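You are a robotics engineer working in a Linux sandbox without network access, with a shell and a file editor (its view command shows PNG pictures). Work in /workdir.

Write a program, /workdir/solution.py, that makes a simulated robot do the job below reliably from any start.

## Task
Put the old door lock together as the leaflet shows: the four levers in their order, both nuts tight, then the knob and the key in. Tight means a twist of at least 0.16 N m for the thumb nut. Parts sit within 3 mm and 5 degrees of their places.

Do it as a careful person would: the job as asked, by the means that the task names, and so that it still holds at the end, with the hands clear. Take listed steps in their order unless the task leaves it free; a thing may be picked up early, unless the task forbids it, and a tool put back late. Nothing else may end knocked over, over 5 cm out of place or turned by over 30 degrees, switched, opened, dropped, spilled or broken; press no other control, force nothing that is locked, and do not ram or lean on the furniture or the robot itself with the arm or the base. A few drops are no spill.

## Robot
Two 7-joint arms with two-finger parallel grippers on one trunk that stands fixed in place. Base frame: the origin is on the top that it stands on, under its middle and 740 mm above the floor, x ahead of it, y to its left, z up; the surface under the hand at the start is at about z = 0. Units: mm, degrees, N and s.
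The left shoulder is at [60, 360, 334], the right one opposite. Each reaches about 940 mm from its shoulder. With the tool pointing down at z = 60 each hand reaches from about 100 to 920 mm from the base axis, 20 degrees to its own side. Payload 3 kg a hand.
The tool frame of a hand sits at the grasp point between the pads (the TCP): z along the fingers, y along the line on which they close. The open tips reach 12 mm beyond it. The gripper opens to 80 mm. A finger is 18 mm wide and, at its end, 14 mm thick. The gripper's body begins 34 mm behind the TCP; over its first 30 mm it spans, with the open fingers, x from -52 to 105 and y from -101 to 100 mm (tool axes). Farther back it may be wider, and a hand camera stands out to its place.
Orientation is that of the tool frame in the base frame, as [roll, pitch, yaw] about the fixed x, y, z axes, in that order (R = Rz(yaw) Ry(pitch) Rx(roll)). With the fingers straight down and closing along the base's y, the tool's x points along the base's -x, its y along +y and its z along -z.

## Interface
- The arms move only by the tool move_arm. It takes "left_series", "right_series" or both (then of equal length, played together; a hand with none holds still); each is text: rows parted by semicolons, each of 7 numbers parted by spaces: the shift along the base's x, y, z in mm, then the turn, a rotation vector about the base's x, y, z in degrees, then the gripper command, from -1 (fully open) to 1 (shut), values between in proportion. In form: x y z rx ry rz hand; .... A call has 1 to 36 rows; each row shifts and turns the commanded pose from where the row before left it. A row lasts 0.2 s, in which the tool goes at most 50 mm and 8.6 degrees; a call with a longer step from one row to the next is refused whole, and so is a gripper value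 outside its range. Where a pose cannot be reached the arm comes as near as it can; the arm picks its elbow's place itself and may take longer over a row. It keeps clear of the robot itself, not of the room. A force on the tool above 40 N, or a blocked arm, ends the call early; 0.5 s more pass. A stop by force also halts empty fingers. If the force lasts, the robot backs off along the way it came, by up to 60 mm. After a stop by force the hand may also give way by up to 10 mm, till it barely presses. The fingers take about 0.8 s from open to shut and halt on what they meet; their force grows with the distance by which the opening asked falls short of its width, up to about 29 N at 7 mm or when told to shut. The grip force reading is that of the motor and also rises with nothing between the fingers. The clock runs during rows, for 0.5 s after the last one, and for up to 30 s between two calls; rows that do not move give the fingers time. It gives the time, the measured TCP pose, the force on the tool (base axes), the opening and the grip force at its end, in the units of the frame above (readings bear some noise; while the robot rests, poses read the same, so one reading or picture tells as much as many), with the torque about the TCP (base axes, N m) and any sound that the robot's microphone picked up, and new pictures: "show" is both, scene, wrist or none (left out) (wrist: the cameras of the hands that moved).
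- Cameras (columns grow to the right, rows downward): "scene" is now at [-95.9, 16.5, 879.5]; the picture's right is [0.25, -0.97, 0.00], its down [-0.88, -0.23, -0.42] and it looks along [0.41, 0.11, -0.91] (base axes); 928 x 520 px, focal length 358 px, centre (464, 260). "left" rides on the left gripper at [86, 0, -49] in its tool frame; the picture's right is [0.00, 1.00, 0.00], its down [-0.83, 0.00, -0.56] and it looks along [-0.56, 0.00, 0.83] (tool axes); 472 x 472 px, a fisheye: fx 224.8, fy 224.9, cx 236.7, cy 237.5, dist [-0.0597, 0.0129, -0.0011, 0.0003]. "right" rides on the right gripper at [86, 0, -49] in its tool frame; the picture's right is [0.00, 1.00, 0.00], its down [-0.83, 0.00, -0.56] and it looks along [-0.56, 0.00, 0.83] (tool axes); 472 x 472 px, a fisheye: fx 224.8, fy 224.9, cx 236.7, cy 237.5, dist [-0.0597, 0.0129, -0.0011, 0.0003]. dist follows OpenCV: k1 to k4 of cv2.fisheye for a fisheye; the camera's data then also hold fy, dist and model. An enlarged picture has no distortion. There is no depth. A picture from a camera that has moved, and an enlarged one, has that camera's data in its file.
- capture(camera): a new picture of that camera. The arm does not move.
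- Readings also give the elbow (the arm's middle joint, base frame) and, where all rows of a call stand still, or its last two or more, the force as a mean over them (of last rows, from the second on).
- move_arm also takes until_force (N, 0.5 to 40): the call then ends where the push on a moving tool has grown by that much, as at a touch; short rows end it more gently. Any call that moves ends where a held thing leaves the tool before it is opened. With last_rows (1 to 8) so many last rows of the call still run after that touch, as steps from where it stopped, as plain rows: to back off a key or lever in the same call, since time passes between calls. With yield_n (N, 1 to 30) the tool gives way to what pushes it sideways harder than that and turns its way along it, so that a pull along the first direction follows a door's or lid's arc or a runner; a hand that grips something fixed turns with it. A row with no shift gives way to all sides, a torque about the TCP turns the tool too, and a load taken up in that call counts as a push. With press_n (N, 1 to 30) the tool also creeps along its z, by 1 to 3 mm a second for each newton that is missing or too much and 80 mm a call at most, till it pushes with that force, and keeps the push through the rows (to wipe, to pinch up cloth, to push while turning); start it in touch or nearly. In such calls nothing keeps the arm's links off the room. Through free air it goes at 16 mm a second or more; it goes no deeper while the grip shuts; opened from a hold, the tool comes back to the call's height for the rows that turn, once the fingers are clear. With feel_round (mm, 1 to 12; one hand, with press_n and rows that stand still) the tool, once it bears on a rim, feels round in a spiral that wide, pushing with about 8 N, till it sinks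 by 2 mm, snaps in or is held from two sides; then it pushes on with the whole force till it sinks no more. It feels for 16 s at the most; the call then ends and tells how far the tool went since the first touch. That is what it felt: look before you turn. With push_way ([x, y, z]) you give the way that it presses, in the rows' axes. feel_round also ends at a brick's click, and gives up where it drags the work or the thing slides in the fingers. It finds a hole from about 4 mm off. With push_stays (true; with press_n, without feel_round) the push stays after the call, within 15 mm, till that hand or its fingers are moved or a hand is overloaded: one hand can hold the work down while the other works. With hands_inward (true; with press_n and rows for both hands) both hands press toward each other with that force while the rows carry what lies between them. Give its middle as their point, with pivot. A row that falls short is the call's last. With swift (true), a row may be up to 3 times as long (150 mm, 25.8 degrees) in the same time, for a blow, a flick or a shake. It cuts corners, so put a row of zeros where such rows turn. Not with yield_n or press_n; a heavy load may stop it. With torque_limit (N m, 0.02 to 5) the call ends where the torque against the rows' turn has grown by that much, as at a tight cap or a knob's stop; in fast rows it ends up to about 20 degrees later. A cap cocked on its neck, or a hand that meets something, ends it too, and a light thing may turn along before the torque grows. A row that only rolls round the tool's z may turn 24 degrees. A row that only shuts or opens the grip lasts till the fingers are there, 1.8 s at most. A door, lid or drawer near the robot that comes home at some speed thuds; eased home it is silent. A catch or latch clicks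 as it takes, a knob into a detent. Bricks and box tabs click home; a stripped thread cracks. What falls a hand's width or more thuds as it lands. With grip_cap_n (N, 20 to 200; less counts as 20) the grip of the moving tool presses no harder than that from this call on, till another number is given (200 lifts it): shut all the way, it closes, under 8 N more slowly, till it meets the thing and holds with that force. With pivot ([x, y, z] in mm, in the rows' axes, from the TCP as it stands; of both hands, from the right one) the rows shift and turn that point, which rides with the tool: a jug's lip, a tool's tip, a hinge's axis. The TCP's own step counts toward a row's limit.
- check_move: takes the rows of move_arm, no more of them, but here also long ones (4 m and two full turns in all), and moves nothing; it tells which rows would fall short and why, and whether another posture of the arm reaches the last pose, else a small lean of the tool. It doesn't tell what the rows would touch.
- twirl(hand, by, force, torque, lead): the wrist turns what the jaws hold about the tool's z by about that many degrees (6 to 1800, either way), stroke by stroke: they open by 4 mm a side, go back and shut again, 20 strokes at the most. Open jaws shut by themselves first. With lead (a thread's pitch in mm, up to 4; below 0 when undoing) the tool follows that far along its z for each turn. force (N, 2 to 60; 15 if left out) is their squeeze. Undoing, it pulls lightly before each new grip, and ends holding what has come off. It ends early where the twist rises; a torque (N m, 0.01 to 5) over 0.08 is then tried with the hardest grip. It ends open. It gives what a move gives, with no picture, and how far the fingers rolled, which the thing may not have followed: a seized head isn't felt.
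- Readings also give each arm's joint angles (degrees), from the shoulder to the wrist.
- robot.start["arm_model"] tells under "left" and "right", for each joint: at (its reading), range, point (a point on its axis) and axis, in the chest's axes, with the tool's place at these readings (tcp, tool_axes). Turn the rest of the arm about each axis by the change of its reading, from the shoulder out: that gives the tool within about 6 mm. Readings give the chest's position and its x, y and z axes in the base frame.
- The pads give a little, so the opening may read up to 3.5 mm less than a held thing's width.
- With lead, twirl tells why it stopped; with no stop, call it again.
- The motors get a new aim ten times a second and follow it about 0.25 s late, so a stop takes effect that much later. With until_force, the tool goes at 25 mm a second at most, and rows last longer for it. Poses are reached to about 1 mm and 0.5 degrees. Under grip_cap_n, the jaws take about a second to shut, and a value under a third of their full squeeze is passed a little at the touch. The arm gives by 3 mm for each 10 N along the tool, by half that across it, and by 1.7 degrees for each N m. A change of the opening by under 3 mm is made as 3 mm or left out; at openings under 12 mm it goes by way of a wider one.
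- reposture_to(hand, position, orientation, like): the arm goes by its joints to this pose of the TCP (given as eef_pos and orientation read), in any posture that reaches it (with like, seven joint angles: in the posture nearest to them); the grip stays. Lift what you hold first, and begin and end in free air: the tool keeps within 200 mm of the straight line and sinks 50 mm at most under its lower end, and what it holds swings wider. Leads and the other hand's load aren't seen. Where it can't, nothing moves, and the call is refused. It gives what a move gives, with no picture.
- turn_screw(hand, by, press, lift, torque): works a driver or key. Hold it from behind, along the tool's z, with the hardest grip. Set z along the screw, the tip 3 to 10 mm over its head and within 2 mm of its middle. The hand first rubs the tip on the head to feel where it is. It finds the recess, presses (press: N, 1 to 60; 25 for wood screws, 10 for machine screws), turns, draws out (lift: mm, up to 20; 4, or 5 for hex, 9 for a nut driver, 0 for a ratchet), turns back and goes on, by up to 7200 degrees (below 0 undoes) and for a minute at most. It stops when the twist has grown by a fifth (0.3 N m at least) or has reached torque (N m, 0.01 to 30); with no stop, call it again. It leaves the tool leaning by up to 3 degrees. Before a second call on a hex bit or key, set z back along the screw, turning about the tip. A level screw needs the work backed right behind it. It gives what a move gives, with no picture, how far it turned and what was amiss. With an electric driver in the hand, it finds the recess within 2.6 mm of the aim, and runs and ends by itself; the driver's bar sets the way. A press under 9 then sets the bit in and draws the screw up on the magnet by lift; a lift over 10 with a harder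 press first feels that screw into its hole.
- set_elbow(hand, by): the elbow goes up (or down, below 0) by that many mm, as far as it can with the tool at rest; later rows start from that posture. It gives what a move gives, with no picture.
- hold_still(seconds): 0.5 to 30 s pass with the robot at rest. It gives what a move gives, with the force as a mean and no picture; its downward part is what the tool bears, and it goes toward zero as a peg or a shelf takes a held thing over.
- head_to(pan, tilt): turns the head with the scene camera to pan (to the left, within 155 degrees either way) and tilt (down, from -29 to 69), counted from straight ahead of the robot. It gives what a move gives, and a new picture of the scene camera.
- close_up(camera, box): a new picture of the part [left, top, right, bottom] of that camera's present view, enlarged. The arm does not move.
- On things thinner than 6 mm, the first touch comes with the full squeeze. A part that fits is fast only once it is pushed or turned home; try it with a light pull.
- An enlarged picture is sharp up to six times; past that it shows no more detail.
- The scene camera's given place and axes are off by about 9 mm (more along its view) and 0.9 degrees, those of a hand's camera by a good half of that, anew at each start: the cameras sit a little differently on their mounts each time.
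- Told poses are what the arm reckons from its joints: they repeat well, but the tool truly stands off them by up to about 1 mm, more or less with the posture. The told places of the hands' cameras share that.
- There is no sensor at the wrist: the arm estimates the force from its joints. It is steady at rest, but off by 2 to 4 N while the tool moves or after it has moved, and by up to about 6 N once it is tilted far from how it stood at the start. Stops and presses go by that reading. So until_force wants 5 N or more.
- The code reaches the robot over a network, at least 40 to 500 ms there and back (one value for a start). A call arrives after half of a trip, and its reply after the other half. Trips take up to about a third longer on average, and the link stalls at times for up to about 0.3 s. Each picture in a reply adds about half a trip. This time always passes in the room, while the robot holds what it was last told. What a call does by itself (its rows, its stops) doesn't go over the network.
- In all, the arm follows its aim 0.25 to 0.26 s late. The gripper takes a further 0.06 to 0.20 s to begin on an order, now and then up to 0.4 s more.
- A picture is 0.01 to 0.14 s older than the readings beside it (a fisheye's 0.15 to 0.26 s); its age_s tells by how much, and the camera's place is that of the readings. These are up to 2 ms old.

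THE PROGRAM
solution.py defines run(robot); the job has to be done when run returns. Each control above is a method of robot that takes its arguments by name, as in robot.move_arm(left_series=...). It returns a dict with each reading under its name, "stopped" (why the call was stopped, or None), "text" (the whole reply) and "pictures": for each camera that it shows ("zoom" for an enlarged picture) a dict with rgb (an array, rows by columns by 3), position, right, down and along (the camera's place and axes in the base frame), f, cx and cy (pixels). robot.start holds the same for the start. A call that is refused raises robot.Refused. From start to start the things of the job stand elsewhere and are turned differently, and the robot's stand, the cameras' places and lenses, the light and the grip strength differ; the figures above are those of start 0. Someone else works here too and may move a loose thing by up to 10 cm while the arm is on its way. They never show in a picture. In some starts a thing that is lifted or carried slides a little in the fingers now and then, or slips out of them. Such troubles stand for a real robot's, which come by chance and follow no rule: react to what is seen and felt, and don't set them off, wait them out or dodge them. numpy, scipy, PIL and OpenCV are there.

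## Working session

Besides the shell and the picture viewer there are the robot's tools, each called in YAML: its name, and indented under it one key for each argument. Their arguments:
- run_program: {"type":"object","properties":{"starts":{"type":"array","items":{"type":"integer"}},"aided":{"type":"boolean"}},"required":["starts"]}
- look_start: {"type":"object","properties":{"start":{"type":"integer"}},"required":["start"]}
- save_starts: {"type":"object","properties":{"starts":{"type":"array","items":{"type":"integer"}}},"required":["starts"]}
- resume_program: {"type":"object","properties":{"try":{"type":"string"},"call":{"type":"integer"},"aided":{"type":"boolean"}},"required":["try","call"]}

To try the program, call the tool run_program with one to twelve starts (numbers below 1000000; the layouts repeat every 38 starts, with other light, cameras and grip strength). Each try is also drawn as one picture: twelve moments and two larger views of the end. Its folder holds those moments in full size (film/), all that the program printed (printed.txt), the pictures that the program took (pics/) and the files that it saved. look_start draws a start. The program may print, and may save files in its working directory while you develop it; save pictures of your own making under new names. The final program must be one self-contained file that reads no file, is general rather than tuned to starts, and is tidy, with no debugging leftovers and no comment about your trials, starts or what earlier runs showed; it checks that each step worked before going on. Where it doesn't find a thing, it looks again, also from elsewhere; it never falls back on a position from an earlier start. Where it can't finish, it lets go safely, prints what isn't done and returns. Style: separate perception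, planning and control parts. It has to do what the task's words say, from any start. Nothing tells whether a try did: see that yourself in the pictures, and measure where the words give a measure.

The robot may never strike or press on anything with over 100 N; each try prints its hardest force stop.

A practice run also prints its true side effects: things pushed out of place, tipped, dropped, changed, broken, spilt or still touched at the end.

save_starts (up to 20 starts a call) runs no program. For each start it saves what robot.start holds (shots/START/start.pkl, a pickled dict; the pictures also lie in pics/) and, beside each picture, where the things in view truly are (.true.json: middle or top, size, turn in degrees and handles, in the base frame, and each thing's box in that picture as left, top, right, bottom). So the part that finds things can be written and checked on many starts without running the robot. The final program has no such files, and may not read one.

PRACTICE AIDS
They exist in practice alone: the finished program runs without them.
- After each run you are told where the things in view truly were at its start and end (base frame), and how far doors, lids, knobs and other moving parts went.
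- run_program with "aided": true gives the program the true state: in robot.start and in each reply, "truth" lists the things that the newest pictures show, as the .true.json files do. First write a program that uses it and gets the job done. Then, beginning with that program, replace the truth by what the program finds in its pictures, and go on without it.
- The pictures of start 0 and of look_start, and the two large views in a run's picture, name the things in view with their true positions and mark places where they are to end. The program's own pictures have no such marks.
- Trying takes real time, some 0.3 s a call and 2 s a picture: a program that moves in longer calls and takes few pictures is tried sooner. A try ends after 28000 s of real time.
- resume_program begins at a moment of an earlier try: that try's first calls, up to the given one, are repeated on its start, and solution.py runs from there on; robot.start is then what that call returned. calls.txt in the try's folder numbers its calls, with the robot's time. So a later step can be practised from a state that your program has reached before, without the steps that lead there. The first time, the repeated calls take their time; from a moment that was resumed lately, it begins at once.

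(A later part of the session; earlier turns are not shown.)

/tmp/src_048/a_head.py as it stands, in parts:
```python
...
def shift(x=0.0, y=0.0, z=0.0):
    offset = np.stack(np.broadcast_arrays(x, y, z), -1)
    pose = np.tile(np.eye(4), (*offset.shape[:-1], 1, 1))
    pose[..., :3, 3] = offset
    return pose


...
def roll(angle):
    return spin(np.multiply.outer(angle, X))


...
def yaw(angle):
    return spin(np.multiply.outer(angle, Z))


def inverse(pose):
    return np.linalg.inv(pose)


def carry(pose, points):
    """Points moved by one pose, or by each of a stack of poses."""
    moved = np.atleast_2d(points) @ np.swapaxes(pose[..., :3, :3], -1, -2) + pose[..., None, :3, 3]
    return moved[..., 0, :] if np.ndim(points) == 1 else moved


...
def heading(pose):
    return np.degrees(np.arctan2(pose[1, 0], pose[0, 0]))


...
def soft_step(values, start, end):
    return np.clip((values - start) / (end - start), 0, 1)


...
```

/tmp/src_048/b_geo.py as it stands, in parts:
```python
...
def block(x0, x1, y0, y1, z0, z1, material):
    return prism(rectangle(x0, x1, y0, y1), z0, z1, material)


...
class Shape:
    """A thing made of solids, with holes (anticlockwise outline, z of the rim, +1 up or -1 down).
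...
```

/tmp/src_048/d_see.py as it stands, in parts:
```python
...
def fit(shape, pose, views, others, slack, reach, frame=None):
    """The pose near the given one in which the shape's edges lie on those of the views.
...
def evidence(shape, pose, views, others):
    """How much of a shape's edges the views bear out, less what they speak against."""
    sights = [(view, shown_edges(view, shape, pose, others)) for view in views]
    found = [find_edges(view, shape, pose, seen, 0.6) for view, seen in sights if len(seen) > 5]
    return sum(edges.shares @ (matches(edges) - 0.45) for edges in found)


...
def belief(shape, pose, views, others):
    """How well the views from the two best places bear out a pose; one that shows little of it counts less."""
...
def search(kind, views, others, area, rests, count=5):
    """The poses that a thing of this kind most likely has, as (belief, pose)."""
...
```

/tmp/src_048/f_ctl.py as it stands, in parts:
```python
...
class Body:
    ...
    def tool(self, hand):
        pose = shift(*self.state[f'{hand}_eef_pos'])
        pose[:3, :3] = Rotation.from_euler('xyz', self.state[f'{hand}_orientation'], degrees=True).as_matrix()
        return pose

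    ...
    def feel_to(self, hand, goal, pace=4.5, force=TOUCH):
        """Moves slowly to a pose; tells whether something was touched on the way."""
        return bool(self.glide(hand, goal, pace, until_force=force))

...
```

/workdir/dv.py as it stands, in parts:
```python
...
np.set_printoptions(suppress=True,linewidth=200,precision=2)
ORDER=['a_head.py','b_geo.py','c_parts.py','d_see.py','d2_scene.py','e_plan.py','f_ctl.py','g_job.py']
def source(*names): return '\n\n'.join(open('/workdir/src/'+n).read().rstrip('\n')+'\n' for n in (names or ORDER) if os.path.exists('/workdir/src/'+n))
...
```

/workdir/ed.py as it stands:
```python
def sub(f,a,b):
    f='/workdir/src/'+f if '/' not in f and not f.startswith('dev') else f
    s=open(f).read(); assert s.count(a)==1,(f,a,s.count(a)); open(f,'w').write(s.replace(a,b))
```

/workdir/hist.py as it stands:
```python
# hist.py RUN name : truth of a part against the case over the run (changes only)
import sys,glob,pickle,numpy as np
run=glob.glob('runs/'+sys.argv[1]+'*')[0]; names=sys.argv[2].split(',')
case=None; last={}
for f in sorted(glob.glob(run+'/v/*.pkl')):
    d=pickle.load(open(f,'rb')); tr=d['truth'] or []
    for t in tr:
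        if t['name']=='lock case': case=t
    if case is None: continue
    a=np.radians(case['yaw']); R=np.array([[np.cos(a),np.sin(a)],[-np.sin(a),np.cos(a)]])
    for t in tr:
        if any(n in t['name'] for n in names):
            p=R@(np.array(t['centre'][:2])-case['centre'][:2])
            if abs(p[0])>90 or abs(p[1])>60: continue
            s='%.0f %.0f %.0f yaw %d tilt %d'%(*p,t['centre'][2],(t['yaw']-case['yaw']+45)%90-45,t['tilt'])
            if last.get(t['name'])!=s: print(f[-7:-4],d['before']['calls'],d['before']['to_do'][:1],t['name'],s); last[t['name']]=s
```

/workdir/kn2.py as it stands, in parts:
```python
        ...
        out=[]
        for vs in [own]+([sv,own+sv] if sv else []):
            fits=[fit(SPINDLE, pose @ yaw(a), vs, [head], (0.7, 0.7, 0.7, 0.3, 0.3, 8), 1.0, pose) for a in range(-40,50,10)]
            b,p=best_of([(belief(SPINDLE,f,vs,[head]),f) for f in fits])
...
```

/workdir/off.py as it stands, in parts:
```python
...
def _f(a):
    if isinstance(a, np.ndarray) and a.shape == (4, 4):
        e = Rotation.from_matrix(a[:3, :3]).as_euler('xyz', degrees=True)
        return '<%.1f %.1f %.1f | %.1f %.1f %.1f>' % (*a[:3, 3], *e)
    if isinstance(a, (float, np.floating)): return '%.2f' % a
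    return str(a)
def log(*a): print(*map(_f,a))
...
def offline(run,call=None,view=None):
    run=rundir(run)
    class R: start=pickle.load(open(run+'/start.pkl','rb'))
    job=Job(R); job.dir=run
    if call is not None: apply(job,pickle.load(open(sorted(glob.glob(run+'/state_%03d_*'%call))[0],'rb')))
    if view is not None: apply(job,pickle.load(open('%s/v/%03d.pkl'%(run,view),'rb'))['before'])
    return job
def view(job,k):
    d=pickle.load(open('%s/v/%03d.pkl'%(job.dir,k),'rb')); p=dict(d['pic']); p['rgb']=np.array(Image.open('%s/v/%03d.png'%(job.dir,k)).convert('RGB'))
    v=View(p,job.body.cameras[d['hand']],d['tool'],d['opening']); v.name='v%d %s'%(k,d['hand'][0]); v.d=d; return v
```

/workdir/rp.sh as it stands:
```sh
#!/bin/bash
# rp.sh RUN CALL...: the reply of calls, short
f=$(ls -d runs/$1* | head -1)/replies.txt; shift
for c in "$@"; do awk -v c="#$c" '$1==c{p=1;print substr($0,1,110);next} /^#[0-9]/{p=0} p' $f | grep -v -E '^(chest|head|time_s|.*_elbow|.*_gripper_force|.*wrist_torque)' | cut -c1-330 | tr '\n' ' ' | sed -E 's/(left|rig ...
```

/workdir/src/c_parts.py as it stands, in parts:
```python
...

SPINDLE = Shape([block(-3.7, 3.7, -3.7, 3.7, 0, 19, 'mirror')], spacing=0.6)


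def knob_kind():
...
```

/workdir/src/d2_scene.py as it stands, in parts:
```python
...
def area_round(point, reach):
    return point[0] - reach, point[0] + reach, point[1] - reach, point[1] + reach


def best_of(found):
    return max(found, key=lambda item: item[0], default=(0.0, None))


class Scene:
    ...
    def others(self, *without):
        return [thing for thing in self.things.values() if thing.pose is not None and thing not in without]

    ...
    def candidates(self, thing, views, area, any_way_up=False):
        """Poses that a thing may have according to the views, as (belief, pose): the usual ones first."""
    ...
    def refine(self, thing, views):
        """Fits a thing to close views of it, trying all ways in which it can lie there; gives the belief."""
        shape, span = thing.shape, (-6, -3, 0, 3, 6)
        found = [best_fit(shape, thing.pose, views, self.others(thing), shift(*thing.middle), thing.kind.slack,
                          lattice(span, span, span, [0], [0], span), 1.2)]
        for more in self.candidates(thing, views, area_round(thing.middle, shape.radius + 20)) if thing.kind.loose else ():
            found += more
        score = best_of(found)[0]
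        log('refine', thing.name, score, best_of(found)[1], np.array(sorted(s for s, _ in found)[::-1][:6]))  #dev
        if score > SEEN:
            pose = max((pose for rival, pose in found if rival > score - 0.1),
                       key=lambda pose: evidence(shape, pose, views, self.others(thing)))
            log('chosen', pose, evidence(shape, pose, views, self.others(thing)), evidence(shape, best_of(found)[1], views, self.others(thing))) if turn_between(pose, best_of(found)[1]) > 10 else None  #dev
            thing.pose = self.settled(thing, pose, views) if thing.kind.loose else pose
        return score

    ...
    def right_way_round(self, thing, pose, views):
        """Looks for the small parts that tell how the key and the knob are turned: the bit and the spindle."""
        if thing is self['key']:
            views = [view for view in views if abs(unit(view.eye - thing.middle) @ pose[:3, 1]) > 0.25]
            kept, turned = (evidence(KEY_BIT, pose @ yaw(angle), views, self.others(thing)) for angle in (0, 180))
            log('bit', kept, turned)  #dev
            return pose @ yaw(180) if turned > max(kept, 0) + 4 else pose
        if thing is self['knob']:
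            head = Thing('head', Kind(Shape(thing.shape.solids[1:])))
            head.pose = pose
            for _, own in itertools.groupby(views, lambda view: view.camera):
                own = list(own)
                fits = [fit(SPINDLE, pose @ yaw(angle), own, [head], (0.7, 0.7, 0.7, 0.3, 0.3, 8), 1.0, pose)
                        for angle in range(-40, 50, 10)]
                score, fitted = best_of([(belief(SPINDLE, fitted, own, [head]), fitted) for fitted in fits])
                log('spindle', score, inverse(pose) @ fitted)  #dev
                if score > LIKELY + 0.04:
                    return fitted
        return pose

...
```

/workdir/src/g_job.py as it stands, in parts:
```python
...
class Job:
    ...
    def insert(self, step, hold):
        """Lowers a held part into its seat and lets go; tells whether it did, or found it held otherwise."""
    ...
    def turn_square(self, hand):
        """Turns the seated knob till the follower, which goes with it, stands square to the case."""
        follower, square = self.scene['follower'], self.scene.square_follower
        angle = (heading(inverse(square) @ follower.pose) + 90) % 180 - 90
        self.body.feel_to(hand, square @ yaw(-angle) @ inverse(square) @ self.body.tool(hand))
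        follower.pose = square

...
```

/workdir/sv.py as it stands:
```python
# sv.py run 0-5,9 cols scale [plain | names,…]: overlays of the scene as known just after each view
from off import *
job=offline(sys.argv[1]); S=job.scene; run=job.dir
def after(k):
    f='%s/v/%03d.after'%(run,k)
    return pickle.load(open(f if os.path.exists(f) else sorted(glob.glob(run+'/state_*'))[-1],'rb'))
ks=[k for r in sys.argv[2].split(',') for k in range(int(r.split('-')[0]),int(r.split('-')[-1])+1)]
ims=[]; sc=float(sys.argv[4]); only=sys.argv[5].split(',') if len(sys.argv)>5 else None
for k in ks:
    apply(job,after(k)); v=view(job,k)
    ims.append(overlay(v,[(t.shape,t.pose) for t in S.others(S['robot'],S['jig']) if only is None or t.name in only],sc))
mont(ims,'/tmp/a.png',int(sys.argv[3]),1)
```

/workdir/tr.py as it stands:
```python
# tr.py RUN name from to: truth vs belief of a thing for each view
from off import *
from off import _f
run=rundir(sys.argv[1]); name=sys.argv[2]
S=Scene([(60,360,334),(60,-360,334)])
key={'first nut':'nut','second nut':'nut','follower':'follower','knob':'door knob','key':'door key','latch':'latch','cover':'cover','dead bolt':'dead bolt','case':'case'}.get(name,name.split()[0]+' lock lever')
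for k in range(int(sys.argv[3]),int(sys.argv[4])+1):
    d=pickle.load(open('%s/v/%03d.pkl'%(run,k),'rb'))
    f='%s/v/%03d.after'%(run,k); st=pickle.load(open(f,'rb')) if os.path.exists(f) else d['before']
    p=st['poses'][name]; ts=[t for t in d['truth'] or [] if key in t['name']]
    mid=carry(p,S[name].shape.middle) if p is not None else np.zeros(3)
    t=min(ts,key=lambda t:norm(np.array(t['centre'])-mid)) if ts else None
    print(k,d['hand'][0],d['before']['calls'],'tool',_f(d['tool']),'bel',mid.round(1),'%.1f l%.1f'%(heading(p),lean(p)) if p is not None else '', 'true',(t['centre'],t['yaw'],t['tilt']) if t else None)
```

```bash
cd /workdir && for s in 18 4 17; do echo $s; awk '/===== knob/{f=1} /===== key/{f=0} f' runs/049_start$s/log.txt | grep -v "track cover\|refine\|candidate" | tr -s ' ' | cut -c1-130| tail -18; python3 hist.py 049_start$s follower,knob | tail -7; done
```

```text
18
[588 v209 2327s] track knob 0.57 [-0.04 0.03 -0.35 0.01 0.69 0.66]
[588 v209 2328s] spindle 0.00 <0.2 -0.0 0.2 | -0.0 -0.0 -41.0>
[588 v209 2328s] spindle 0.58 <-0.2 0.2 0.2 | -0.0 0.0 31.0>
[588 v209 2328s] then seat <1.1 -1.8 54.8 | -179.0 -14.8 117.1> <349.1 -139.8 22.2 | 0.2 -0.1 90.4>
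[594 v212 2340s] track knob 0.60 [ 0.48 0.1 -0.13 -0.11 -0.1 0.33]
[594 v212 2341s] track knob 0.60 [ 0.48 0.1 -0.13 -0.11 -0.1 0.33]
[594 v212 2341s] track knob 0.60 [ 0.48 0.1 -0.13 -0.11 -0.1 0.33]
[594 v212 2342s] spindle 0.00 <-0.0 -0.1 0.1 | 0.0 0.0 -39.4>
[594 v212 2342s] spindle 0.61 <-0.1 -0.2 -0.2 | -0.0 0.0 -1.9>
[599 v215 2353s] track knob 0.71 [-0.12 0.06 0.2 0.11 -0.19 0.55]
[599 v215 2353s] spindle 0.00 <-0.1 0.1 0.0 | -0.0 -0.0 -38.7>
[599 v215 2353s] spindle 0.76 <0.2 0.2 0.0 | 0.1 0.0 -2.1>
[599 v215 2353s] aim [ -0.13 -0.54 -24.07 -0.26 -0.09 1.57] grip <0.8 -1.3 54.8 | -179.1 -14.9 120.2>
[604 v215 2357s] settled [ -0.03 -0.34 -17.57 0.22 -0.16 -0.03]
[604 v215 2357s] ===== hover knob (477 MB)
[605 v215 2361s] press [ 0.23 0.94 -0.23 0.26 0.1 0.43] [0.2, 2.4, 1.2]
[610 v217 2371s] track knob 1.01 [-0.49 0.86 0.7 0.44 0.03 1.32]
[610 v217 2371s] sits? knob [-0.49 0.86 0.7 0.44 0.03 1.32]
209 591 ['knob'] white door knob 40 -0 119 yaw 1 tilt 0
210 592 ['knob'] white door knob 40 -0 118 yaw 1 tilt 0
211 594 ['knob'] white door knob 40 -0 118 yaw 0 tilt 0
212 596 ['knob'] white door knob 40 -0 77 yaw 2 tilt 0
214 599 ['knob'] white door knob 40 -0 78 yaw 2 tilt 0
215 609 ['knob'] brass follower 39 -0 27 yaw 4 tilt 0
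215 609 ['knob'] white door knob 39 -0 53 yaw 3 tilt 0
4
[701 v231 2542s] track knob 0.74 [ 0.15 -1.16 1.55 -0.2 -0.1 0.47]
[701 v231 2542s] spindle 0.58 <0.1 0.6 0.6 | -0.0 -0.0 -0.8>
[701 v231 2543s] then seat <-0.1 -0.6 53.7 | 179.9 15.2 -89.7> <349.3 -190.3 22.5 | 0.2 0.2 82.8>
[709 v234 2562s] track knob 0.58 [-0.35 -0.24 -1.27 0.27 0.34 -0.45]
[709 v234 2563s] track knob 0.58 [-0.37 -0.23 -1.26 0.36 0.37 -1.32]
[709 v234 2564s] track knob 0.58 [-0.35 -0.25 -1.27 0.27 0.34 -0.27]
[709 v234 2564s] spindle 0.59 <0.1 0.8 0.3 | -0.0 -0.0 -1.2>
[714 v237 2576s] track knob 0.61 [ 0.78 -0.06 -0.05 -0.24 0.22 1.91]
[714 v237 2576s] track knob 0.61 [ 0.78 -0.06 -0.05 -0.24 0.22 1.91]
[714 v237 2577s] track knob 0.61 [ 0.78 -0.06 -0.05 -0.24 0.22 1.91]
[714 v237 2577s] spindle 0.64 <0.2 -0.1 0.6 | 0.0 -0.1 -2.9>
[714 v237 2577s] aim [ -0.96 -0.42 -25.12 0.11 -0.08 1. ] grip <0.1 -0.6 54.2 | 179.7 14.6 -87.0>
[720 v237 2583s] settled [ -0.56 0.08 -17.02 0.11 -0.08 0.2 ]
[720 v237 2583s] ===== hover knob (495 MB)
[721 v237 2589s] stopped move_arm stopped in row 12 (right hand): the force on the tool changed by as much as was asked; the comma
[721 v237 2589s] press [ 0.26 0.22 0.82 -0.1 0.18 0.2 ] [-1.6, 0.6, -1.8]
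[726 v239 2598s] track knob 0.85 [ 0.76 0.2 0.89 -0.28 -0.1 0.69]
[726 v239 2598s] sits? knob [ 0.76 0.2 0.89 -0.28 -0.1 0.69]
208 607 ['first nut'] brass follower 41 -0 27 yaw -7 tilt 0
225 684 ['second nut'] brass follower 40 -0 27 yaw -7 tilt 0
231 705 ['knob'] white door knob 40 -1 118 yaw -8 tilt 1
234 711 ['knob'] white door knob 40 -0 77 yaw -6 tilt 0
235 712 ['knob'] white door knob 40 -0 78 yaw -6 tilt 0
237 725 ['knob'] brass follower 40 -1 27 yaw 0 tilt 0
237 725 ['knob'] white door knob 40 -1 53 yaw 3 tilt 0
17
[541 v192 2140s] track knob 0.52 [-0.03 -0.24 0.09 -0.26 -0.58 -0.11]
[541 v192 2140s] spindle 0.41 <-0.4 0.3 0.7 | -0.0 0.0 -25.9>
[541 v192 2140s] then seat <0.8 -0.2 55.2 | -179.5 0.4 -19.0> <351.3 -140.0 22.2 | -0.2 -0.1 92.9>
[546 v195 2150s] track knob 0.68 [-0.01 0.36 -0.32 -0.61 0.07 0.24]
[546 v195 2151s] track knob 0.68 [-0.01 0.36 -0.32 -0.61 0.07 0.24]
[546 v195 2151s] track knob 0.68 [-0.01 0.36 -0.32 -0.61 0.07 0.24]
[546 v195 2151s] spindle 0.65 <-0.2 0.0 0.4 | -0.0 0.0 0.0>
[551 v198 2161s] track knob 0.62 [-0.18 -0.23 -0.81 -0.14 -0.51 0.7 ]
[551 v198 2161s] track knob 0.62 [-0.18 -0.23 -0.81 -0.14 -0.51 0.7 ]
[551 v198 2162s] track knob 0.62 [-0.18 -0.23 -0.81 -0.14 -0.51 0.7 ]
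[551 v198 2163s] spindle 0.44 <0.2 -0.0 0.3 | 0.1 -0.0 -0.6>
[551 v198 2163s] aim [ 0.58 0.41 -23.59 0.51 0.74 -0.34] grip <0.3 -0.5 55.6 | -178.9 -0.2 -19.4>
[554 v198 2167s] settled [ -0.32 0.11 -17.59 -0.25 -0.09 -0.34]
[554 v198 2167s] ===== hover knob (469 MB)
[555 v198 2173s] stopped move_arm stopped in row 13 (left hand): the force on the tool changed by as much as was asked; the comman
[555 v198 2173s] press [ 0.22 -0.01 0.29 0.25 0.08 -0.16] [-0.1, 1.9, -0.7]
[560 v200 2181s] track knob 0.91 [-0.44 -0.14 -0.5 -0.33 0.27 -1.14]
[560 v200 2181s] sits? knob [-0.44 -0.14 -0.5 -0.33 0.27 -1.14]
176 491 ['first nut'] brass follower 40 -0 27 yaw 3 tilt 0
186 524 ['second nut'] brass follower 40 1 27 yaw 3 tilt 0
192 543 ['knob'] white door knob 41 1 119 yaw 3 tilt 0
194 546 ['knob'] white door knob 41 -0 119 yaw 3 tilt 0
195 548 ['knob'] white door knob 40 1 77 yaw 3 tilt 0
198 559 ['knob'] white door knob 40 1 53 yaw 0 tilt 0
208 595 ['key'] brass follower 39 1 27 yaw 3 tilt 0
```

```bash
cd /workdir && python3 - <<'EOF'
s=open('kn2.py').read()
s=s.replace("for vs in [own]+([sv,own+sv] if sv else []):","for vs,sl in itertools.product([own]+([sv] if sv else []),(0.7,2.5)):").replace("(0.7, 0.7, 0.7, 0.3, 0.3, 8)","(sl, sl, sl, 0.3 if sl<1 else 1, 0.3 if sl<1 else 1, 8 if sl<1 else 20)")
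open('kn2.py','w').write(s)
EOF
OPENBLAS_NUM_THREADS=1 python3 kn2.py 049 041_start6 042_start10 042_start11 042_start14 2>&1 | tail -50; python3 sv.py 049_start18 211,214,213 3 1 knob >/dev/null
```

```text
041_start6 192 z84 slant 2   0.6 (0.51)   0.2 (0.51)   0.3 (0.79)  -0.4 (0.79)
041_start6 195 z46 slant 1   0.7 (0.45)   0.5 (0.45)   0.8 (0.66)  -0.5 (0.66)
042_start10 182 z87 slant 1   0.0 (0.54)   0.2 (0.54)   0.5 (0.60)   0.5 (0.61)
042_start10 185 z45 slant 4  -0.7 (0.47)  -0.5 (0.46)   0.7 (0.41)   0.9 (0.42)
042_start11 225 z85 slant 16  -0.4 (0.77)  -0.4 (0.76)  29.4 (0.25)  12.1 (0.26)
042_start11 228 z46 slant 13   0.2 (0.61)   0.1 (0.61)   1.0 (0.53)   0.9 (0.53)
042_start14 169 z70 slant 29   0.1 (0.75)   0.2 (0.76)
042_start14 176 z84 slant 1   1.4 (0.61)   0.1 (0.63)   0.8 (0.64)   0.6 (0.65)
042_start14 179 z46 slant 0   0.1 (0.53)  -0.2 (0.54)   0.9 (0.51)   0.8 (0.46)
049_start14 169 z70 slant 28   0.3 (0.67)   0.4 (0.67)
049_start14 176 z85 slant 1  -0.5 (0.75)  -1.1 (0.75)   0.4 (0.73)   0.1 (0.73)
049_start14 179 z46 slant 1  -0.6 (0.56)  -0.5 (0.56)  -0.6 (0.66)  -0.5 (0.65)
049_start16 166 z88 slant 0   0.9 (0.50)   0.8 (0.50)   0.7 (0.80)   0.9 (0.80)
049_start16 169 z87 slant 0   0.5 (0.53)   0.5 (0.53)  -1.5 (0.85)   0.9 (0.85)
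049_start16 172 z45 slant 1   0.7 (0.47)   0.7 (0.46)   0.2 (0.56)   0.2 (0.55)
049_start17 192 z87 slant 0  -0.1 (0.65)  -0.1 (0.65)  -0.0 (0.68)   0.0 (0.68)
049_start17 195 z45 slant 0  -0.5 (0.43)   0.2 (0.43)   1.1 (0.45)   0.9 (0.45)
049_start18 206 z87 slant 15 -36.5 (0.00) -35.5 (0.00)   0.1 (0.57)   0.1 (0.57)
049_start18 209 z86 slant 15 -41.9 (0.00) -41.6 (0.00)  -1.7 (0.60)  -2.1 (0.60)
049_start18 212 z46 slant 15  39.8 (0.00)  37.8 (0.00)  -3.2 (0.76)  -3.1 (0.75)
049_start4 231 z86 slant 16  -1.0 (0.60)  -0.2 (0.60)   0.3 (0.74)   0.5 (0.74)
049_start4 234 z46 slant 15   1.8 (0.64)  -0.0 (0.64)   7.5 (0.68)   7.6 (0.69)
049_start9 168 z70 slant 29   0.2 (0.62)   0.3 (0.62)
049_start9 175 z87 slant 0  -0.1 (0.52)  -0.0 (0.53)   1.4 (0.71)   1.5 (0.72)
049_start9 178 z45 slant 4  -0.3 (0.50)  -0.2 (0.50)   2.0 (0.73)   2.2 (0.74)
```

View /tmp/a.png

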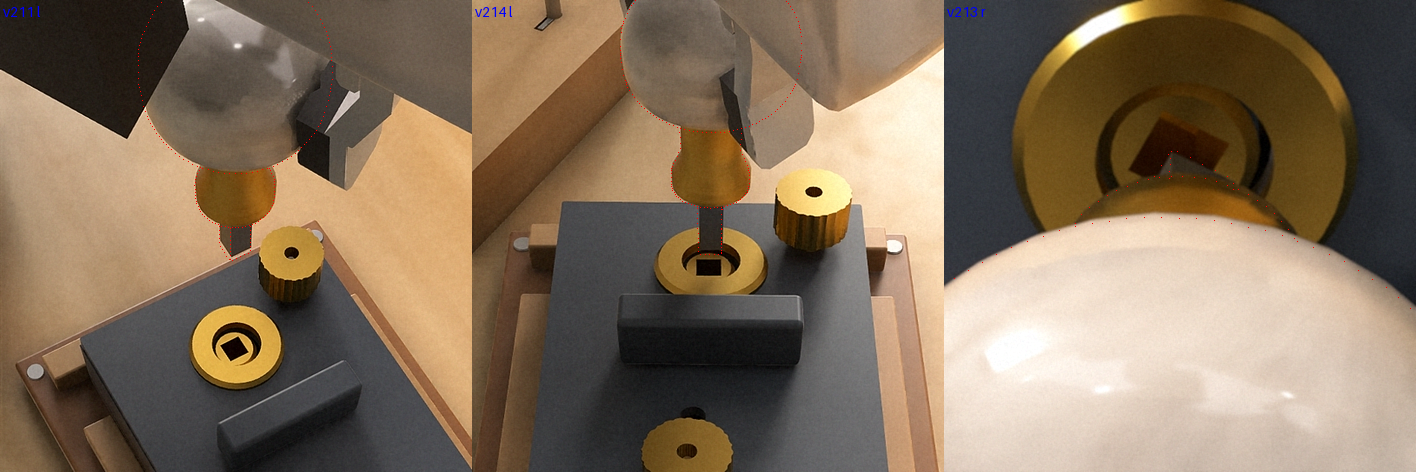

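```bash
cd /workdir && cat > /tmp/e.py <<'EOF'
import sys; sys.path.insert(0,'/workdir')
from ed import sub
sub('g_job.py','''        angle = (heading(inverse(square) @ follower.pose) + 90) % 180 - 90
        self.body.feel_to(hand, square @ yaw(-angle) @ inverse(square) @ self.body.tool(hand))
''','''        angle, tool = (heading(inverse(square) @ follower.pose) + 90) % 180 - 90, self.body.tool(hand)
        for turn in (angle / 2, angle + np.clip(angle, -SPINDLE_PLAY, SPINDLE_PLAY), angle) if abs(angle) > 1 else ():
            self.body.feel_to(hand, square @ yaw(-turn) @ inverse(square) @ tool)
''')
sub('c_parts.py','''SPINDLE = Shape([block(-3.7, 3.7, -3.7, 3.7, 0, 19, 'mirror')], spacing=0.6)
''','''SPINDLE = Shape([block(-3.7, 3.7, -3.7, 3.7, 0, 19, 'mirror')], spacing=0.6)
SPINDLE_PLAY = 3.0
''')
sub('d2_scene.py','''(0.7, 0.7, 0.7, 0.3, 0.3, 8), 1.0, pose)''','''(2.5, 2.5, 2.5, 1, 1, 20), 1.0, pose)''')
sub('d2_scene.py','''                    return fitted
''','''                    return pose @ yaw(heading(inverse(pose) @ fitted))
''')
EOF
python3 /tmp/e.py; SKIP="track|approach|place|flat" ./lc.sh 049_start4 395 580 170 | head -90
```

```text
[397 v142] set down False <390.3 39.1 0.6 | -0.2 -0.3 30.4>
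[403 v144] refine first nut 0.74 <390.2 38.7 0.4 | 0.4 0.4 32.2> [0.74 0.72
[403 v144] chosen <390.1 38.7 0.5 | 0.8 1.5 21.7> 59.14 57.81
[403 v144] sits? first nut [34.32 130.89 -37.54 -0.02 0.23 -6.81]
[403 v144] sits? first nut [34.32 130.89 -37.54 -0.02 0.23 -6.81]
[403 v144] plan first nut seat left <0 0 17.2 | -180 0 -150> 0.49 0.51
[420 v146] gap 23.80 24.60
[421 v146] SLIP the first nut slipped out of the fingers stopped in row 5 (left hand): the held thing left the tool
[421 v146] TROUBLE the first nut slipped out of the fingers 
[427 v148] candidate first nut 0.83 <369.6 71.4 -4.1 | -0.5 -0.9 7>
[431 v150] refine first nut 0.81 <369.4 71.4 -3.6 | -0 -0.1 3.6> [0.81 0.78
[431 v150] sits? first nut [13.26 163.64 -41.12 0.04 0.29 10.07]
[431 v150] sits? first nut [13.26 163.64 -41.12 0.04 0.29 10.07]
[431 v150] plan first nut seat right <0 0 17.2 | 180 0 0> 0.01 0.55
[448 v152] gap 23.80 24.60
[449 v152] SLIP the first nut slipped out of the fingers stopped in row 5 (right hand): the held thing left the tool
[449 v152] TROUBLE the first nut slipped out of the fingers 
[455 v154] candidate first nut 0.71 <368.3 77 -3.2 | -1.5 5.9 -0.4>
[459 v156] refine first nut 0.74 <369.8 77.5 -4.1 | -0.4 0.7 0.7> [0.74 0.73
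[459 v156] chosen <370.1 77.7 14.6 | -180 -0.2 -30.2> 78.82 58.72
[459 v156] sits? first nut [13.93 169.72 -37.54 45.48 -173.92 0.03]
[459 v156] sits? first nut [13.93 169.72 -37.54 45.48 -173.92 0.03]
[459 v156] plan first nut hand right <0 -5.7 -0.2 | 0 45 90> 7.03 7.03
[469 v158] stopped move_arm stopped in row 9 (right hand): the force on the tool changed by as much as was asked
[470 v158] gap 23.50 24.60
[472 v159] then hand <0 -5.9 0.5 | 0.2 46.3 90.2> <338.1 -7.2 300.5 | -113.3 80.1 -37.7>
[484 v164] gap 23.50 24.60
[488 v165] then table <-5.4 0 14.7 | -179.7 -47.6 -0.3> <470 240 5 | 0 0 -150>
[490 v165] SLIP the first nut slipped out of the fingers stopped (left hand): the held thing left the tool
[490 v165] TROUBLE the first nut slipped out of the fingers 
[516 v185] candidate first nut 0.56 <488.1 88.8 3.6 | 5.5 1.5 14.7>
[523 v187] refine first nut 0.66 <492.3 94.9 12.7 | 90.5 -56.1 -22> [0.66 0.66
[523 v187] chosen <492.3 94.9 12.7 | -90.3 -14.8 158.4> 64.20 64.14
[523 v187] sits? first nut [133.61 180. -32.74 81.21 -38.63 7.14]
[523 v187] sits? first nut [133.61 180. -32.74 81.21 -38.63 7.14]
[523 v187] plan first nut table right <7.7 -6.4 15.1 | 180 89.9 -39.8> 4.05 4.05
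[534 v189] gap 23.50 24.60
[536 v190] then table <7.5 -6.4 16.4 | -104.1 89.1 36.1> <393.6 33.4 17.2 | -89.6 -50.2 28.8>
[542 v192] stopped move_arm stopped in row 7 (right hand): the force on the tool changed by as much as was asked
[542 v192] set down True <393.4 34.1 13 | -89.6 -50.2 28.6>
[548 v194] refine first nut 0.85 <395.6 36.2 13.3 | -90.4 -48.2 30> [0.85 0.79
[548 v194] chosen <395.6 36.2 13.3 | 90.3 28.1 -150.2> 77.02 76.31
[548 v194] sits? first nut [35.84 134.87 -32.74 -78.08 -44.6 -0.45]
[548 v194] sits? first nut [35.84 134.87 -32.74 -78.08 -44.6 -0.45]
[548 v194] plan first nut table right <-2.7 4.7 14.9 | 180 45 120> 3.48 6.16
[558 v196] gap 23.80 24.60
[560 v197] then table <-2.4 4.1 14.6 | -179.9 45.1 120.1> <391.9 40 6.8 | 15 0 -90>
[566 v199] stopped move_arm stopped in row 8 (right hand): the force on the tool changed by as much as was asked
[566 v199] set down True <391.9 40.5 2.9 | 14.9 0.2 -89.9>
[572 v201] refine first nut 0.78 <391.5 39.7 -0.6 | 0.5 0.1 22> [0.78 0.78
[572 v201] chosen <391.5 39.7 -0.6 | -0.5 0.1 -129.6> 74.14 73.68
[572 v201] sits? first nut [35.57 131.72 -37.54 -0.02 0.23 -10.44]
[572 v201] sits? first nut [35.57 131.72 -37.54 -0.02 0.23 -10.44]
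[572 v201] plan first nut seat left <0 0 17.2 | 180 0 0> 0.49 0.51
```

```bash
cd /workdir && ./rp.sh 049_start4 418 419 420 421 447 448 449 489 490 | cut -c1-520; python3 sv.py 049_start4 144-150,152,164 5 0.8 "first nut" >/dev/null; python3 tr.py 049_start4 "first nut" 142 166 | cut -c1-200
```

```text
#418 move_arm {'series': '-0.076 -0.512 0.408 0.000 0.000 0.000 0.185'} eef_pos: [391.5, 39.6, 37.9] orientation: [-179.8, 0.0, -125.8] contact_force: [1.3, 0.5, -0.6] finger_gap: 33.0 joint angles: [44.0, 22.2, 0.0, 143.2, -0.1, 14.3, 98.3] eef_pos: [365.1, -575.2, 497.5] orientation: [179.8, -17.8, 165.1] contact_force: [-1.1, 1.8, -3.0] finger_gap: 32.8 joint angles: [-33.0, -21.4, 0.7, 114.4, -5.0, 104.0, -17.9] left joints allow a turn about the tool's z of: [350.0, -70.0] 
#419 move_arm {'series': '-0.019 -0.068 -2.299 0.013 0.018 -0.019 0.185;-0.019 -0.068 -2.299 0.013 0.018  eef_pos: [391.5, 38.4, 17.2] orientation: [-179.8, 0.0, -126.3] contact_force: [1.8, -0.5, 0.1] finger_gap: 33.0 joint angles: [44.1, 25.9, 0.0, 142.0, -0.1, 11.9, 98.0] eef_pos: [365.0, -575.2, 497.5] orientation: [179.8, -17.8, 165.1] contact_force: [-1.2, 1.7, -3.0] finger_gap: 32.8 joint angles: [-33.0, -21.4, 0.7, 114.4, -5.0, 104.0, -17.9] left joints allow a turn about the tool's z of: [350.0, -70.0] 
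#420 move_arm {'series': '0.000 0.000 0.000 0.000 0.000 0.000 1.000'} eef_pos: [391.5, 38.4, 17.2] orientation: [-179.8, 0.0, -126.3] contact_force: [1.8, -0.5, 0.0] mean force: [1.81, -0.47, 0.05] finger_gap: 23.8 joint angles: [44.1, 25.9, 0.0, 142.0, -0.1, 11.9, 98.0] eef_pos: [365.1, -575.2, 497.5] orientation: [179.8, -17.8, 165.1] contact_force: [-1.0, 1.9, -3.0] mean force: [-1.06, 1.82, -2.92] finger_gap: 32.8 joint angles: [-33.0, -21.4, 0.7, 114.4, -5.0, 104.0, -17.9] left joints allow a turn about the to

#447 move_arm {'series': '0.035 -0.003 -2.299 -0.003 0.002 -0.001 0.185;0.035 -0.003 -2.299 -0.003 0.002 eef_pos: [363.8, 577.0, 496.9] orientation: [-180.0, -18.0, -164.9] contact_force: [1.2, 0.1, 1.4] finger_gap: 28.0 joint angles: [-32.7, -21.4, 0.3, 114.5, -5.3, 104.0, -17.9] eef_pos: [368.8, 71.6, 13.9] orientation: [-179.8, -0.4, 6.1] contact_force: [-1.2, -0.4, -0.6] finger_gap: 32.8 joint angles: [56.3, 32.4, -1.6, 128.7, 2.2, 18.6, -133.1] right joints allow a turn about the tool's z of: [290.0, -120.0] 
#448 move_arm {'series': '0.000 0.000 0.000 0.000 0.000 0.000 1.000'} eef_pos: [363.8, 577.0, 496.9] orientation: [-180.0, -18.0, -164.9] contact_force: [1.2, 0.2, 1.4] mean force: [1.24, 0.18, 1.39] finger_gap: 28.0 joint angles: [-32.7, -21.4, 0.3, 114.5, -5.3, 104.0, -17.9] eef_pos: [368.9, 71.7, 13.8] orientation: [-179.8, -0.4, 6.1] contact_force: [-1.3, -0.4, -0.7] mean force: [-1.24, -0.27, -0.59] finger_gap: 23.8 joint angles: [56.3, 32.4, -1.6, 128.7, 2.2, 18.6, -133.1] right joints allow a turn about the 

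#489 reposture_to {'hand': 'left', 'position': [438.44039623676446, 81.39932528868161, 221.65218217458673], 'o eef_pos: [438.4, 81.6, 221.5] orientation: [-144.4, 7.3, 141.0] contact_force: [1.7, -2.3, 0.4] finger_gap: 23.5 joint angles: [30.5, -0.8, -4.5, 139.2, 46.6, 54.3, -47.8] eef_pos: [364.4, -576.0, 497.2] orientation: [-179.9, -17.9, 165.0] contact_force: [-1.4, 0.8, -4.4] finger_gap: 40.6 joint angles: [-32.6, -21.4, 0.3, 114.5, -5.3, 104.0, -17.8] 

142 r 401 tool <446.0 131.7 118.6 | 179.9 -34.4 -119.8> bel [390.3  39.1   8.1] 30.4 l0.3 true ([390.0, 39.0, 8.0], -83.0, 0)
143 r 403 tool <392.5 8.5 132.5 | 180.0 0.2 -90.0> bel [390.4  38.7   7.5] 23.2 l0.0 true ([390.0, 39.0, 8.0], -83.0, 0)
144 l 410 tool <390.3 38.9 82.0 | -179.8 0.0 -126.8> bel [391.2  39.    7.5] 24.6 l0.0 true ([390.0, 39.0, 8.0], -83.0, 0)
145 l 412 tool <391.0 38.5 39.2 | 179.7 -0.2 -125.3> bel [391.3  39.    7.5] 24.0 l0.0 true ([390.0, 39.0, 8.0], -83.0, 0)
146 l 425 tool <385.4 32.4 262.1 | -180.0 -0.2 -150.0> bel [0. 0. 0.]  true ([369.0, 72.0, 8.0], 145.0, 180)
147 l 427 tool <341.0 119.6 220.6 | 180.0 0.3 120.2> bel [369.5  71.4   3.4] 7.0 l1.0 true ([369.0, 72.0, 8.0], 145.0, 180)
148 l 429 tool <379.9 48.9 160.4 | -179.9 -0.0 119.7> bel [369.5  71.4   3.4] 7.0 l1.0 true ([369.0, 72.0, 8.0], 145.0, 180)
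149 l 431 tool <341.1 52.1 132.5 | 179.9 0.0 -150.1> bel [369.3  71.5   3.9] 10.1 l0.1 true ([369.0, 72.0, 8.0], 145.0, 180)
150 r 438 tool <369.3 71.5 78.5 | 180.0 0.2 10.1> bel [369.   72.1   4.4] 7.3 l0.3 true ([369.0, 72.0, 8.0], 145.0, 180)
151 r 440 tool <369.1 72.2 36.1 | -179.6 0.1 7.4> bel [369.2  71.9   4.3] 6.1 l0.4 true ([369.0, 72.0, 8.0], 145.0, 180)
152 r 453 tool <373.2 73.3 257.6 | 180.0 0.0 -0.2> bel [0. 0. 0.]  true ([370.0, 78.0, 8.0], 135.0, 180)
153 r 455 tool <371.3 -21.4 215.7 | -179.9 0.2 -89.9> bel [369.1  77.2   4.3] -0.4 l6.1 true ([370.0, 78.0, 8.0], 135.0, 180)
154 r 457 tool <356.7 102.4 157.2 | 179.7 -0.1 -59.9> bel [369.1  77.2   4.3] -0.4 l6.1 true ([370.0, 78.0, 8.0], 135.0, 180)
155 r 459 tool <343.3 59.6 128.6 | -179.8 0.2 -150.0> bel [370.   77.6   7.5] -30.7 l180.0 true ([370.0, 78.0, 8.0], 135.0, 180)
156 r 462 tool <396.2 121.8 61.1 | -179.8 -45.2 -121.0> bel [369.8  77.5   7.5] -29.5 l180.0 true ([370.0, 78.0, 8.0], 135.0, 180)
157 r 464 tool <380.2 96.1 31.4 | -180.0 -44.9 -119.3> bel [369.9  77.8   7.5] -28.7 l180.0 true ([370.0, 78.0, 8.0], 135.0, 180)
158 r 472 tool <372.7 82.4 79.6 | 180.0 -44.9 -118.9> bel [369.9  77.4  72.5] -28.8 l178.6 true ([370.0, 77.0, 73.0], 135.0, 180)
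159 r 474 tool <343.8 -8.6 301.1 | 99.5 3.4 -147.9> bel [339.9  -0.6 299.7] -38.2 l94.0 true ([340.0, 0.0, 300.0], 19.0, 94)
160 l 477 tool <346.0 56.2 346.1 | 166.1 48.1 65.1> bel [339.7   0.8 299.5] -16.8 l90.6 true ([340.0, 0.0, 300.0], 20.0, 94)
161 r 478 tool <343.6 -8.2 301.0 | 99.6 3.3 -147.8> bel [339.7   0.8 299.5] -16.8 l90.6 true ([340.0, 0.0, 300.0], 20.0, 94)
162 l 480 tool <342.8 24.8 320.5 | 165.7 44.7 66.3> bel [340.    1.2 299.9] -26.7 l92.5 true ([340.0, 0.0, 300.0], 20.0, 94)
163 r 481 tool <343.7 -8.3 301.0 | 99.5 3.3 -147.8> bel [340.    1.2 299.9] -26.7 l92.5 true ([340.0, 0.0, 300.0], 20.0, 94)
164 l 488 tool <340.5 8.3 304.7 | 166.1 46.7 67.8> bel [339.7   0.6 300.1] -41.0 l95.2 true ([339.0, 0.0, 299.0], 20.0, 94)
165 l 493 tool <366.5 585.2 370.7 | -179.9 -18.1 -165.2> bel [0. 0. 0.]  true ([489.0, 88.0, 13.0], 159.0, 90)
166 l 494 tool <366.5 585.2 370.7 | -179.9 -18.1 -165.2> bel [0. 0. 0.]  true ([489.0, 88.0, 13.0], 159.0, 90)
```

View /tmp/a.png

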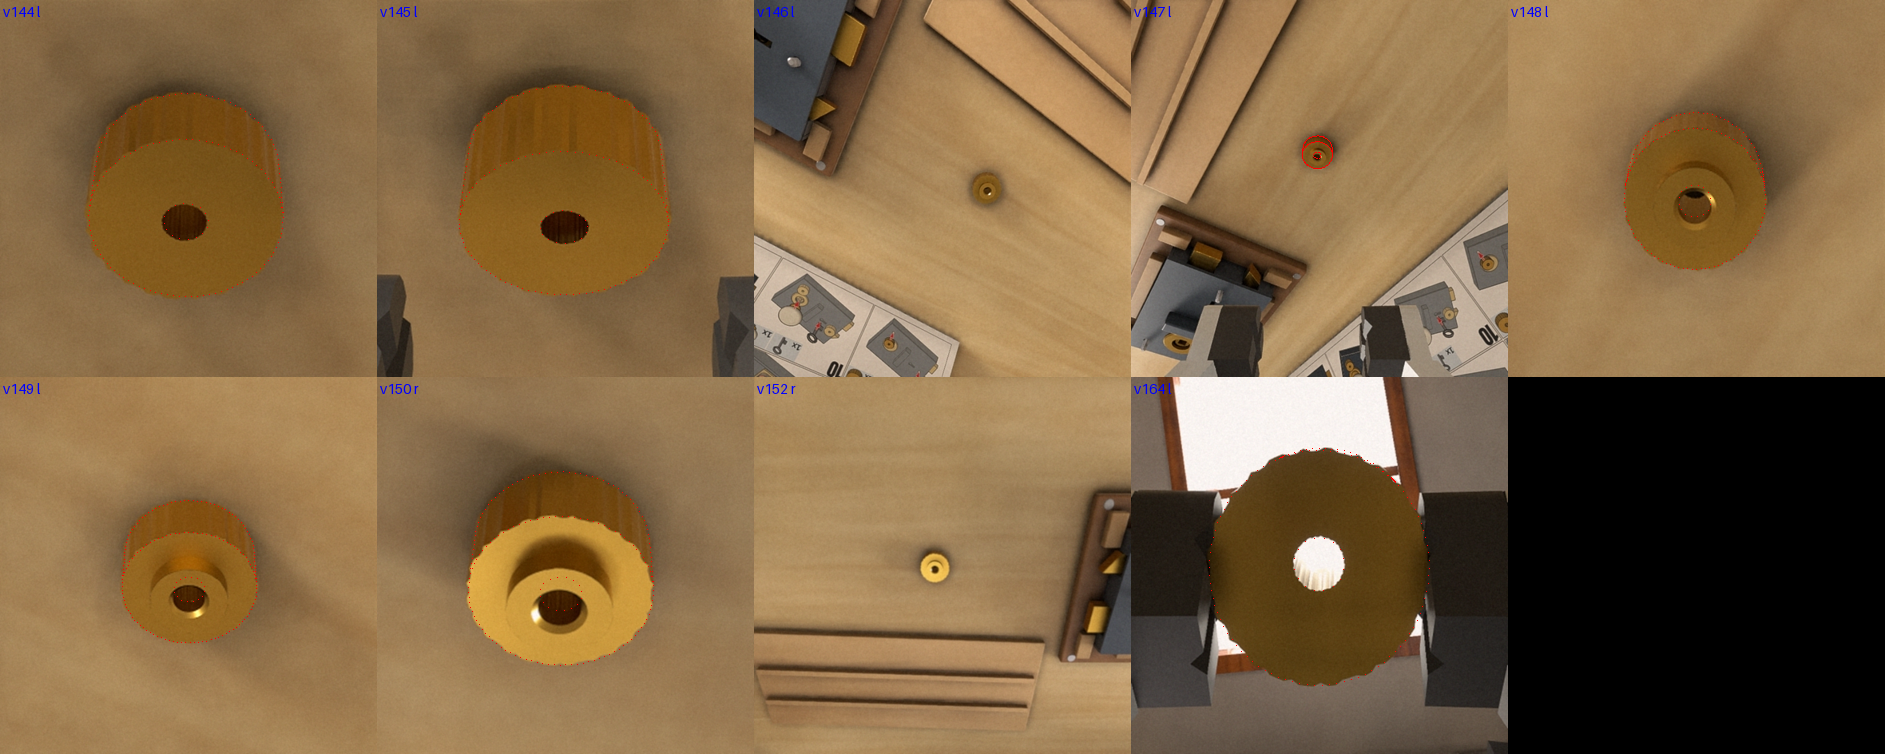

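```bash
cd /workdir && cat > /tmp/t.py <<'EOF'
from off import *
from off import _f
job=offline('049_start4',view=149); s=job.scene
views=[view(job,k) for k in (148,149)]
th=s['first nut']; print(_f(th.pose))
for f in s.candidates(th,views,area_round(th.middle, th.shape.radius+20)): 
    print([ '%.2f %.0f %s'%(a,evidence(th.shape,p,views,s.others(th)),_f(p)) for a,p in sorted(f,key=lambda x:-x[0])[:6]])
p=shift(369.4,71.5,15)@roll(180); p=fit(th.shape,p,views,s.others(th),th.kind.slack,2); print(_f(p),belief(th.shape,p,views,s.others(th)),evidence(th.shape,p,views,s.others(th)))
print([_f(r) for r in th.kind.rests])
EOF
OPENBLAS_NUM_THREADS=1 python3 /tmp/t.py
```

```text
<369.6 71.4 -4.1 | -0.5 -0.9 7.0>
['0.78 72 <369.3 71.5 -3.6 | 0.1 0.1 10.1>', '0.77 72 <369.3 71.4 -3.6 | 0.1 -0.1 35.8>', '0.38 -9 <368.3 70.6 -0.2 | 2.6 -8.1 6.3>', '0.36 -15 <370.3 69.1 -2.5 | -5.2 -3.3 3.9>', '0.27 -26 <369.8 71.5 5.8 | -1.5 1.6 6.1>']
['0.69 90 <369.4 71.4 15.4 | -179.9 -0.0 55.2>', '0.69 89 <369.4 71.4 15.4 | 179.9 -0.1 -145.8>', '0.69 89 <369.4 71.4 15.4 | 179.9 -0.1 161.4>', '0.69 89 <369.4 71.4 15.4 | -180.0 -0.1 93.8>', '0.69 89 <369.4 71.4 15.4 | 180.0 0.2 -32.9>', '0.69 89 <369.4 71.5 15.4 | -180.0 0.1 0.7>']
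['0.69 89 <369.4 71.4 15.4 | 180.0 -0.1 172.4>', '0.69 89 <369.4 71.4 15.4 | 180.0 0.1 -63.7>', '0.69 89 <369.4 71.4 15.4 | -180.0 -0.0 104.6>', '0.69 89 <369.4 71.4 15.4 | -179.9 -0.0 71.1>', '0.68 89 <369.4 71.4 15.4 | 179.9 -0.0 -153.8>', '0.68 90 <369.4 71.5 15.4 | 180.0 0.1 -22.8>']
<369.4 71.4 15.4 | -180.0 0.1 0.8> 0.7415844750913368 88.78260123583635
['<0.0 0.0 0.0 | 0.0 0.0 0.0>', '<0.0 0.0 12.3 | -0.0 90.0 0.0>', '<0.0 0.0 15.0 | 180.0 0.0 0.0>']<sys>:0: UserWarning: Gimbal lock detected. Setting third angle to zero since it is not possible to uniquely determine all angles.
```

```bash
cd /workdir && cat > /tmp/e.py <<'EOF'
import sys; sys.path.insert(0,'/workdir')
from ed import sub
sub('d2_scene.py','''            found += more
        score = best_of(found)[0]
''','''            found += more
        found = [(score - 0.25 * soft_step(carry(pose, shape.corners)[:, 2].min(), -2, -6), pose) for score, pose in found]
        score = best_of(found)[0]
''')
sub('d2_scene.py','if rival > score - 0.1)','if rival > score - 0.13)')
EOF
python3 /tmp/e.py; grep -n -A4 "def soft_step" src/a_head.py; grep -h "refine" runs/049*/log.txt runs/04[12]*/log.txt | wc -l; cat > /tmp/t.py <<'EOF'
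from off import *
from off import _f
job=offline('049_start4',view=149); s=job.scene
s.refine(s['first nut'],[view(job,k) for k in (148,149)]); print(_f(s['first nut'].pose))
# how deep do accepted poses go into the table?
import re
out=[]
for f in glob.glob('runs/04[129]*/log.txt'):
    for l in open(f):
        m=re.search(r'\] refine ([a-z ]+) ([\d.]+) <(\S+) (\S+) (\S+) \| (\S+) (\S+) (\S+)>',l)
        if m and float(m[2])>.5:
            v=list(map(float,m.groups()[2:])); p=shift(*v[:3]); p[:3,:3]=Rotation.from_euler('xyz',v[3:],degrees=True).as_matrix()
            z=carry(p,s[m[1]].shape.corners)[:,2].min()
            if z<-1.5: out.append('%s %s %.1f (%s)'%(f[5:16],m[1],z,m[2]))
print(out)
EOF
OPENBLAS_NUM_THREADS=1 python3 /tmp/t.py 2>&1 | grep -v Gimbal
```

```text
120:def soft_step(values, start, end):
121-    return np.clip((values - start) / (end - start), 0, 1)
122-
123-
124-def lattice(*axes):
312
refine first nut 0.70 <369.4 71.4 -3.6 | -0.0 -0.1 3.6> [0.7  0.69 0.69 0.69 0.69 0.69]
chosen <369.4 71.4 15.4 | -179.9 -0.0 55.2> 89.87 71.90
flat? 0.72 0.75 <369.5 71.5 15.0 | -180.0 0.0 56.1>
<369.5 71.5 15.0 | 180.0 0.0 56.1>
['041_start6/ latch -1.8 (0.68)', '049_start4/ first nut -3.6 (0.81)', '049_start4/ first nut -4.2 (0.74)', '042_start12 cover -3.3 (0.59)', '042_start13 first nut -2.3 (0.68)', '042_start11 steel lever -2.1 (0.53)', '041_start8/ latch -4.7 (0.63)']
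```

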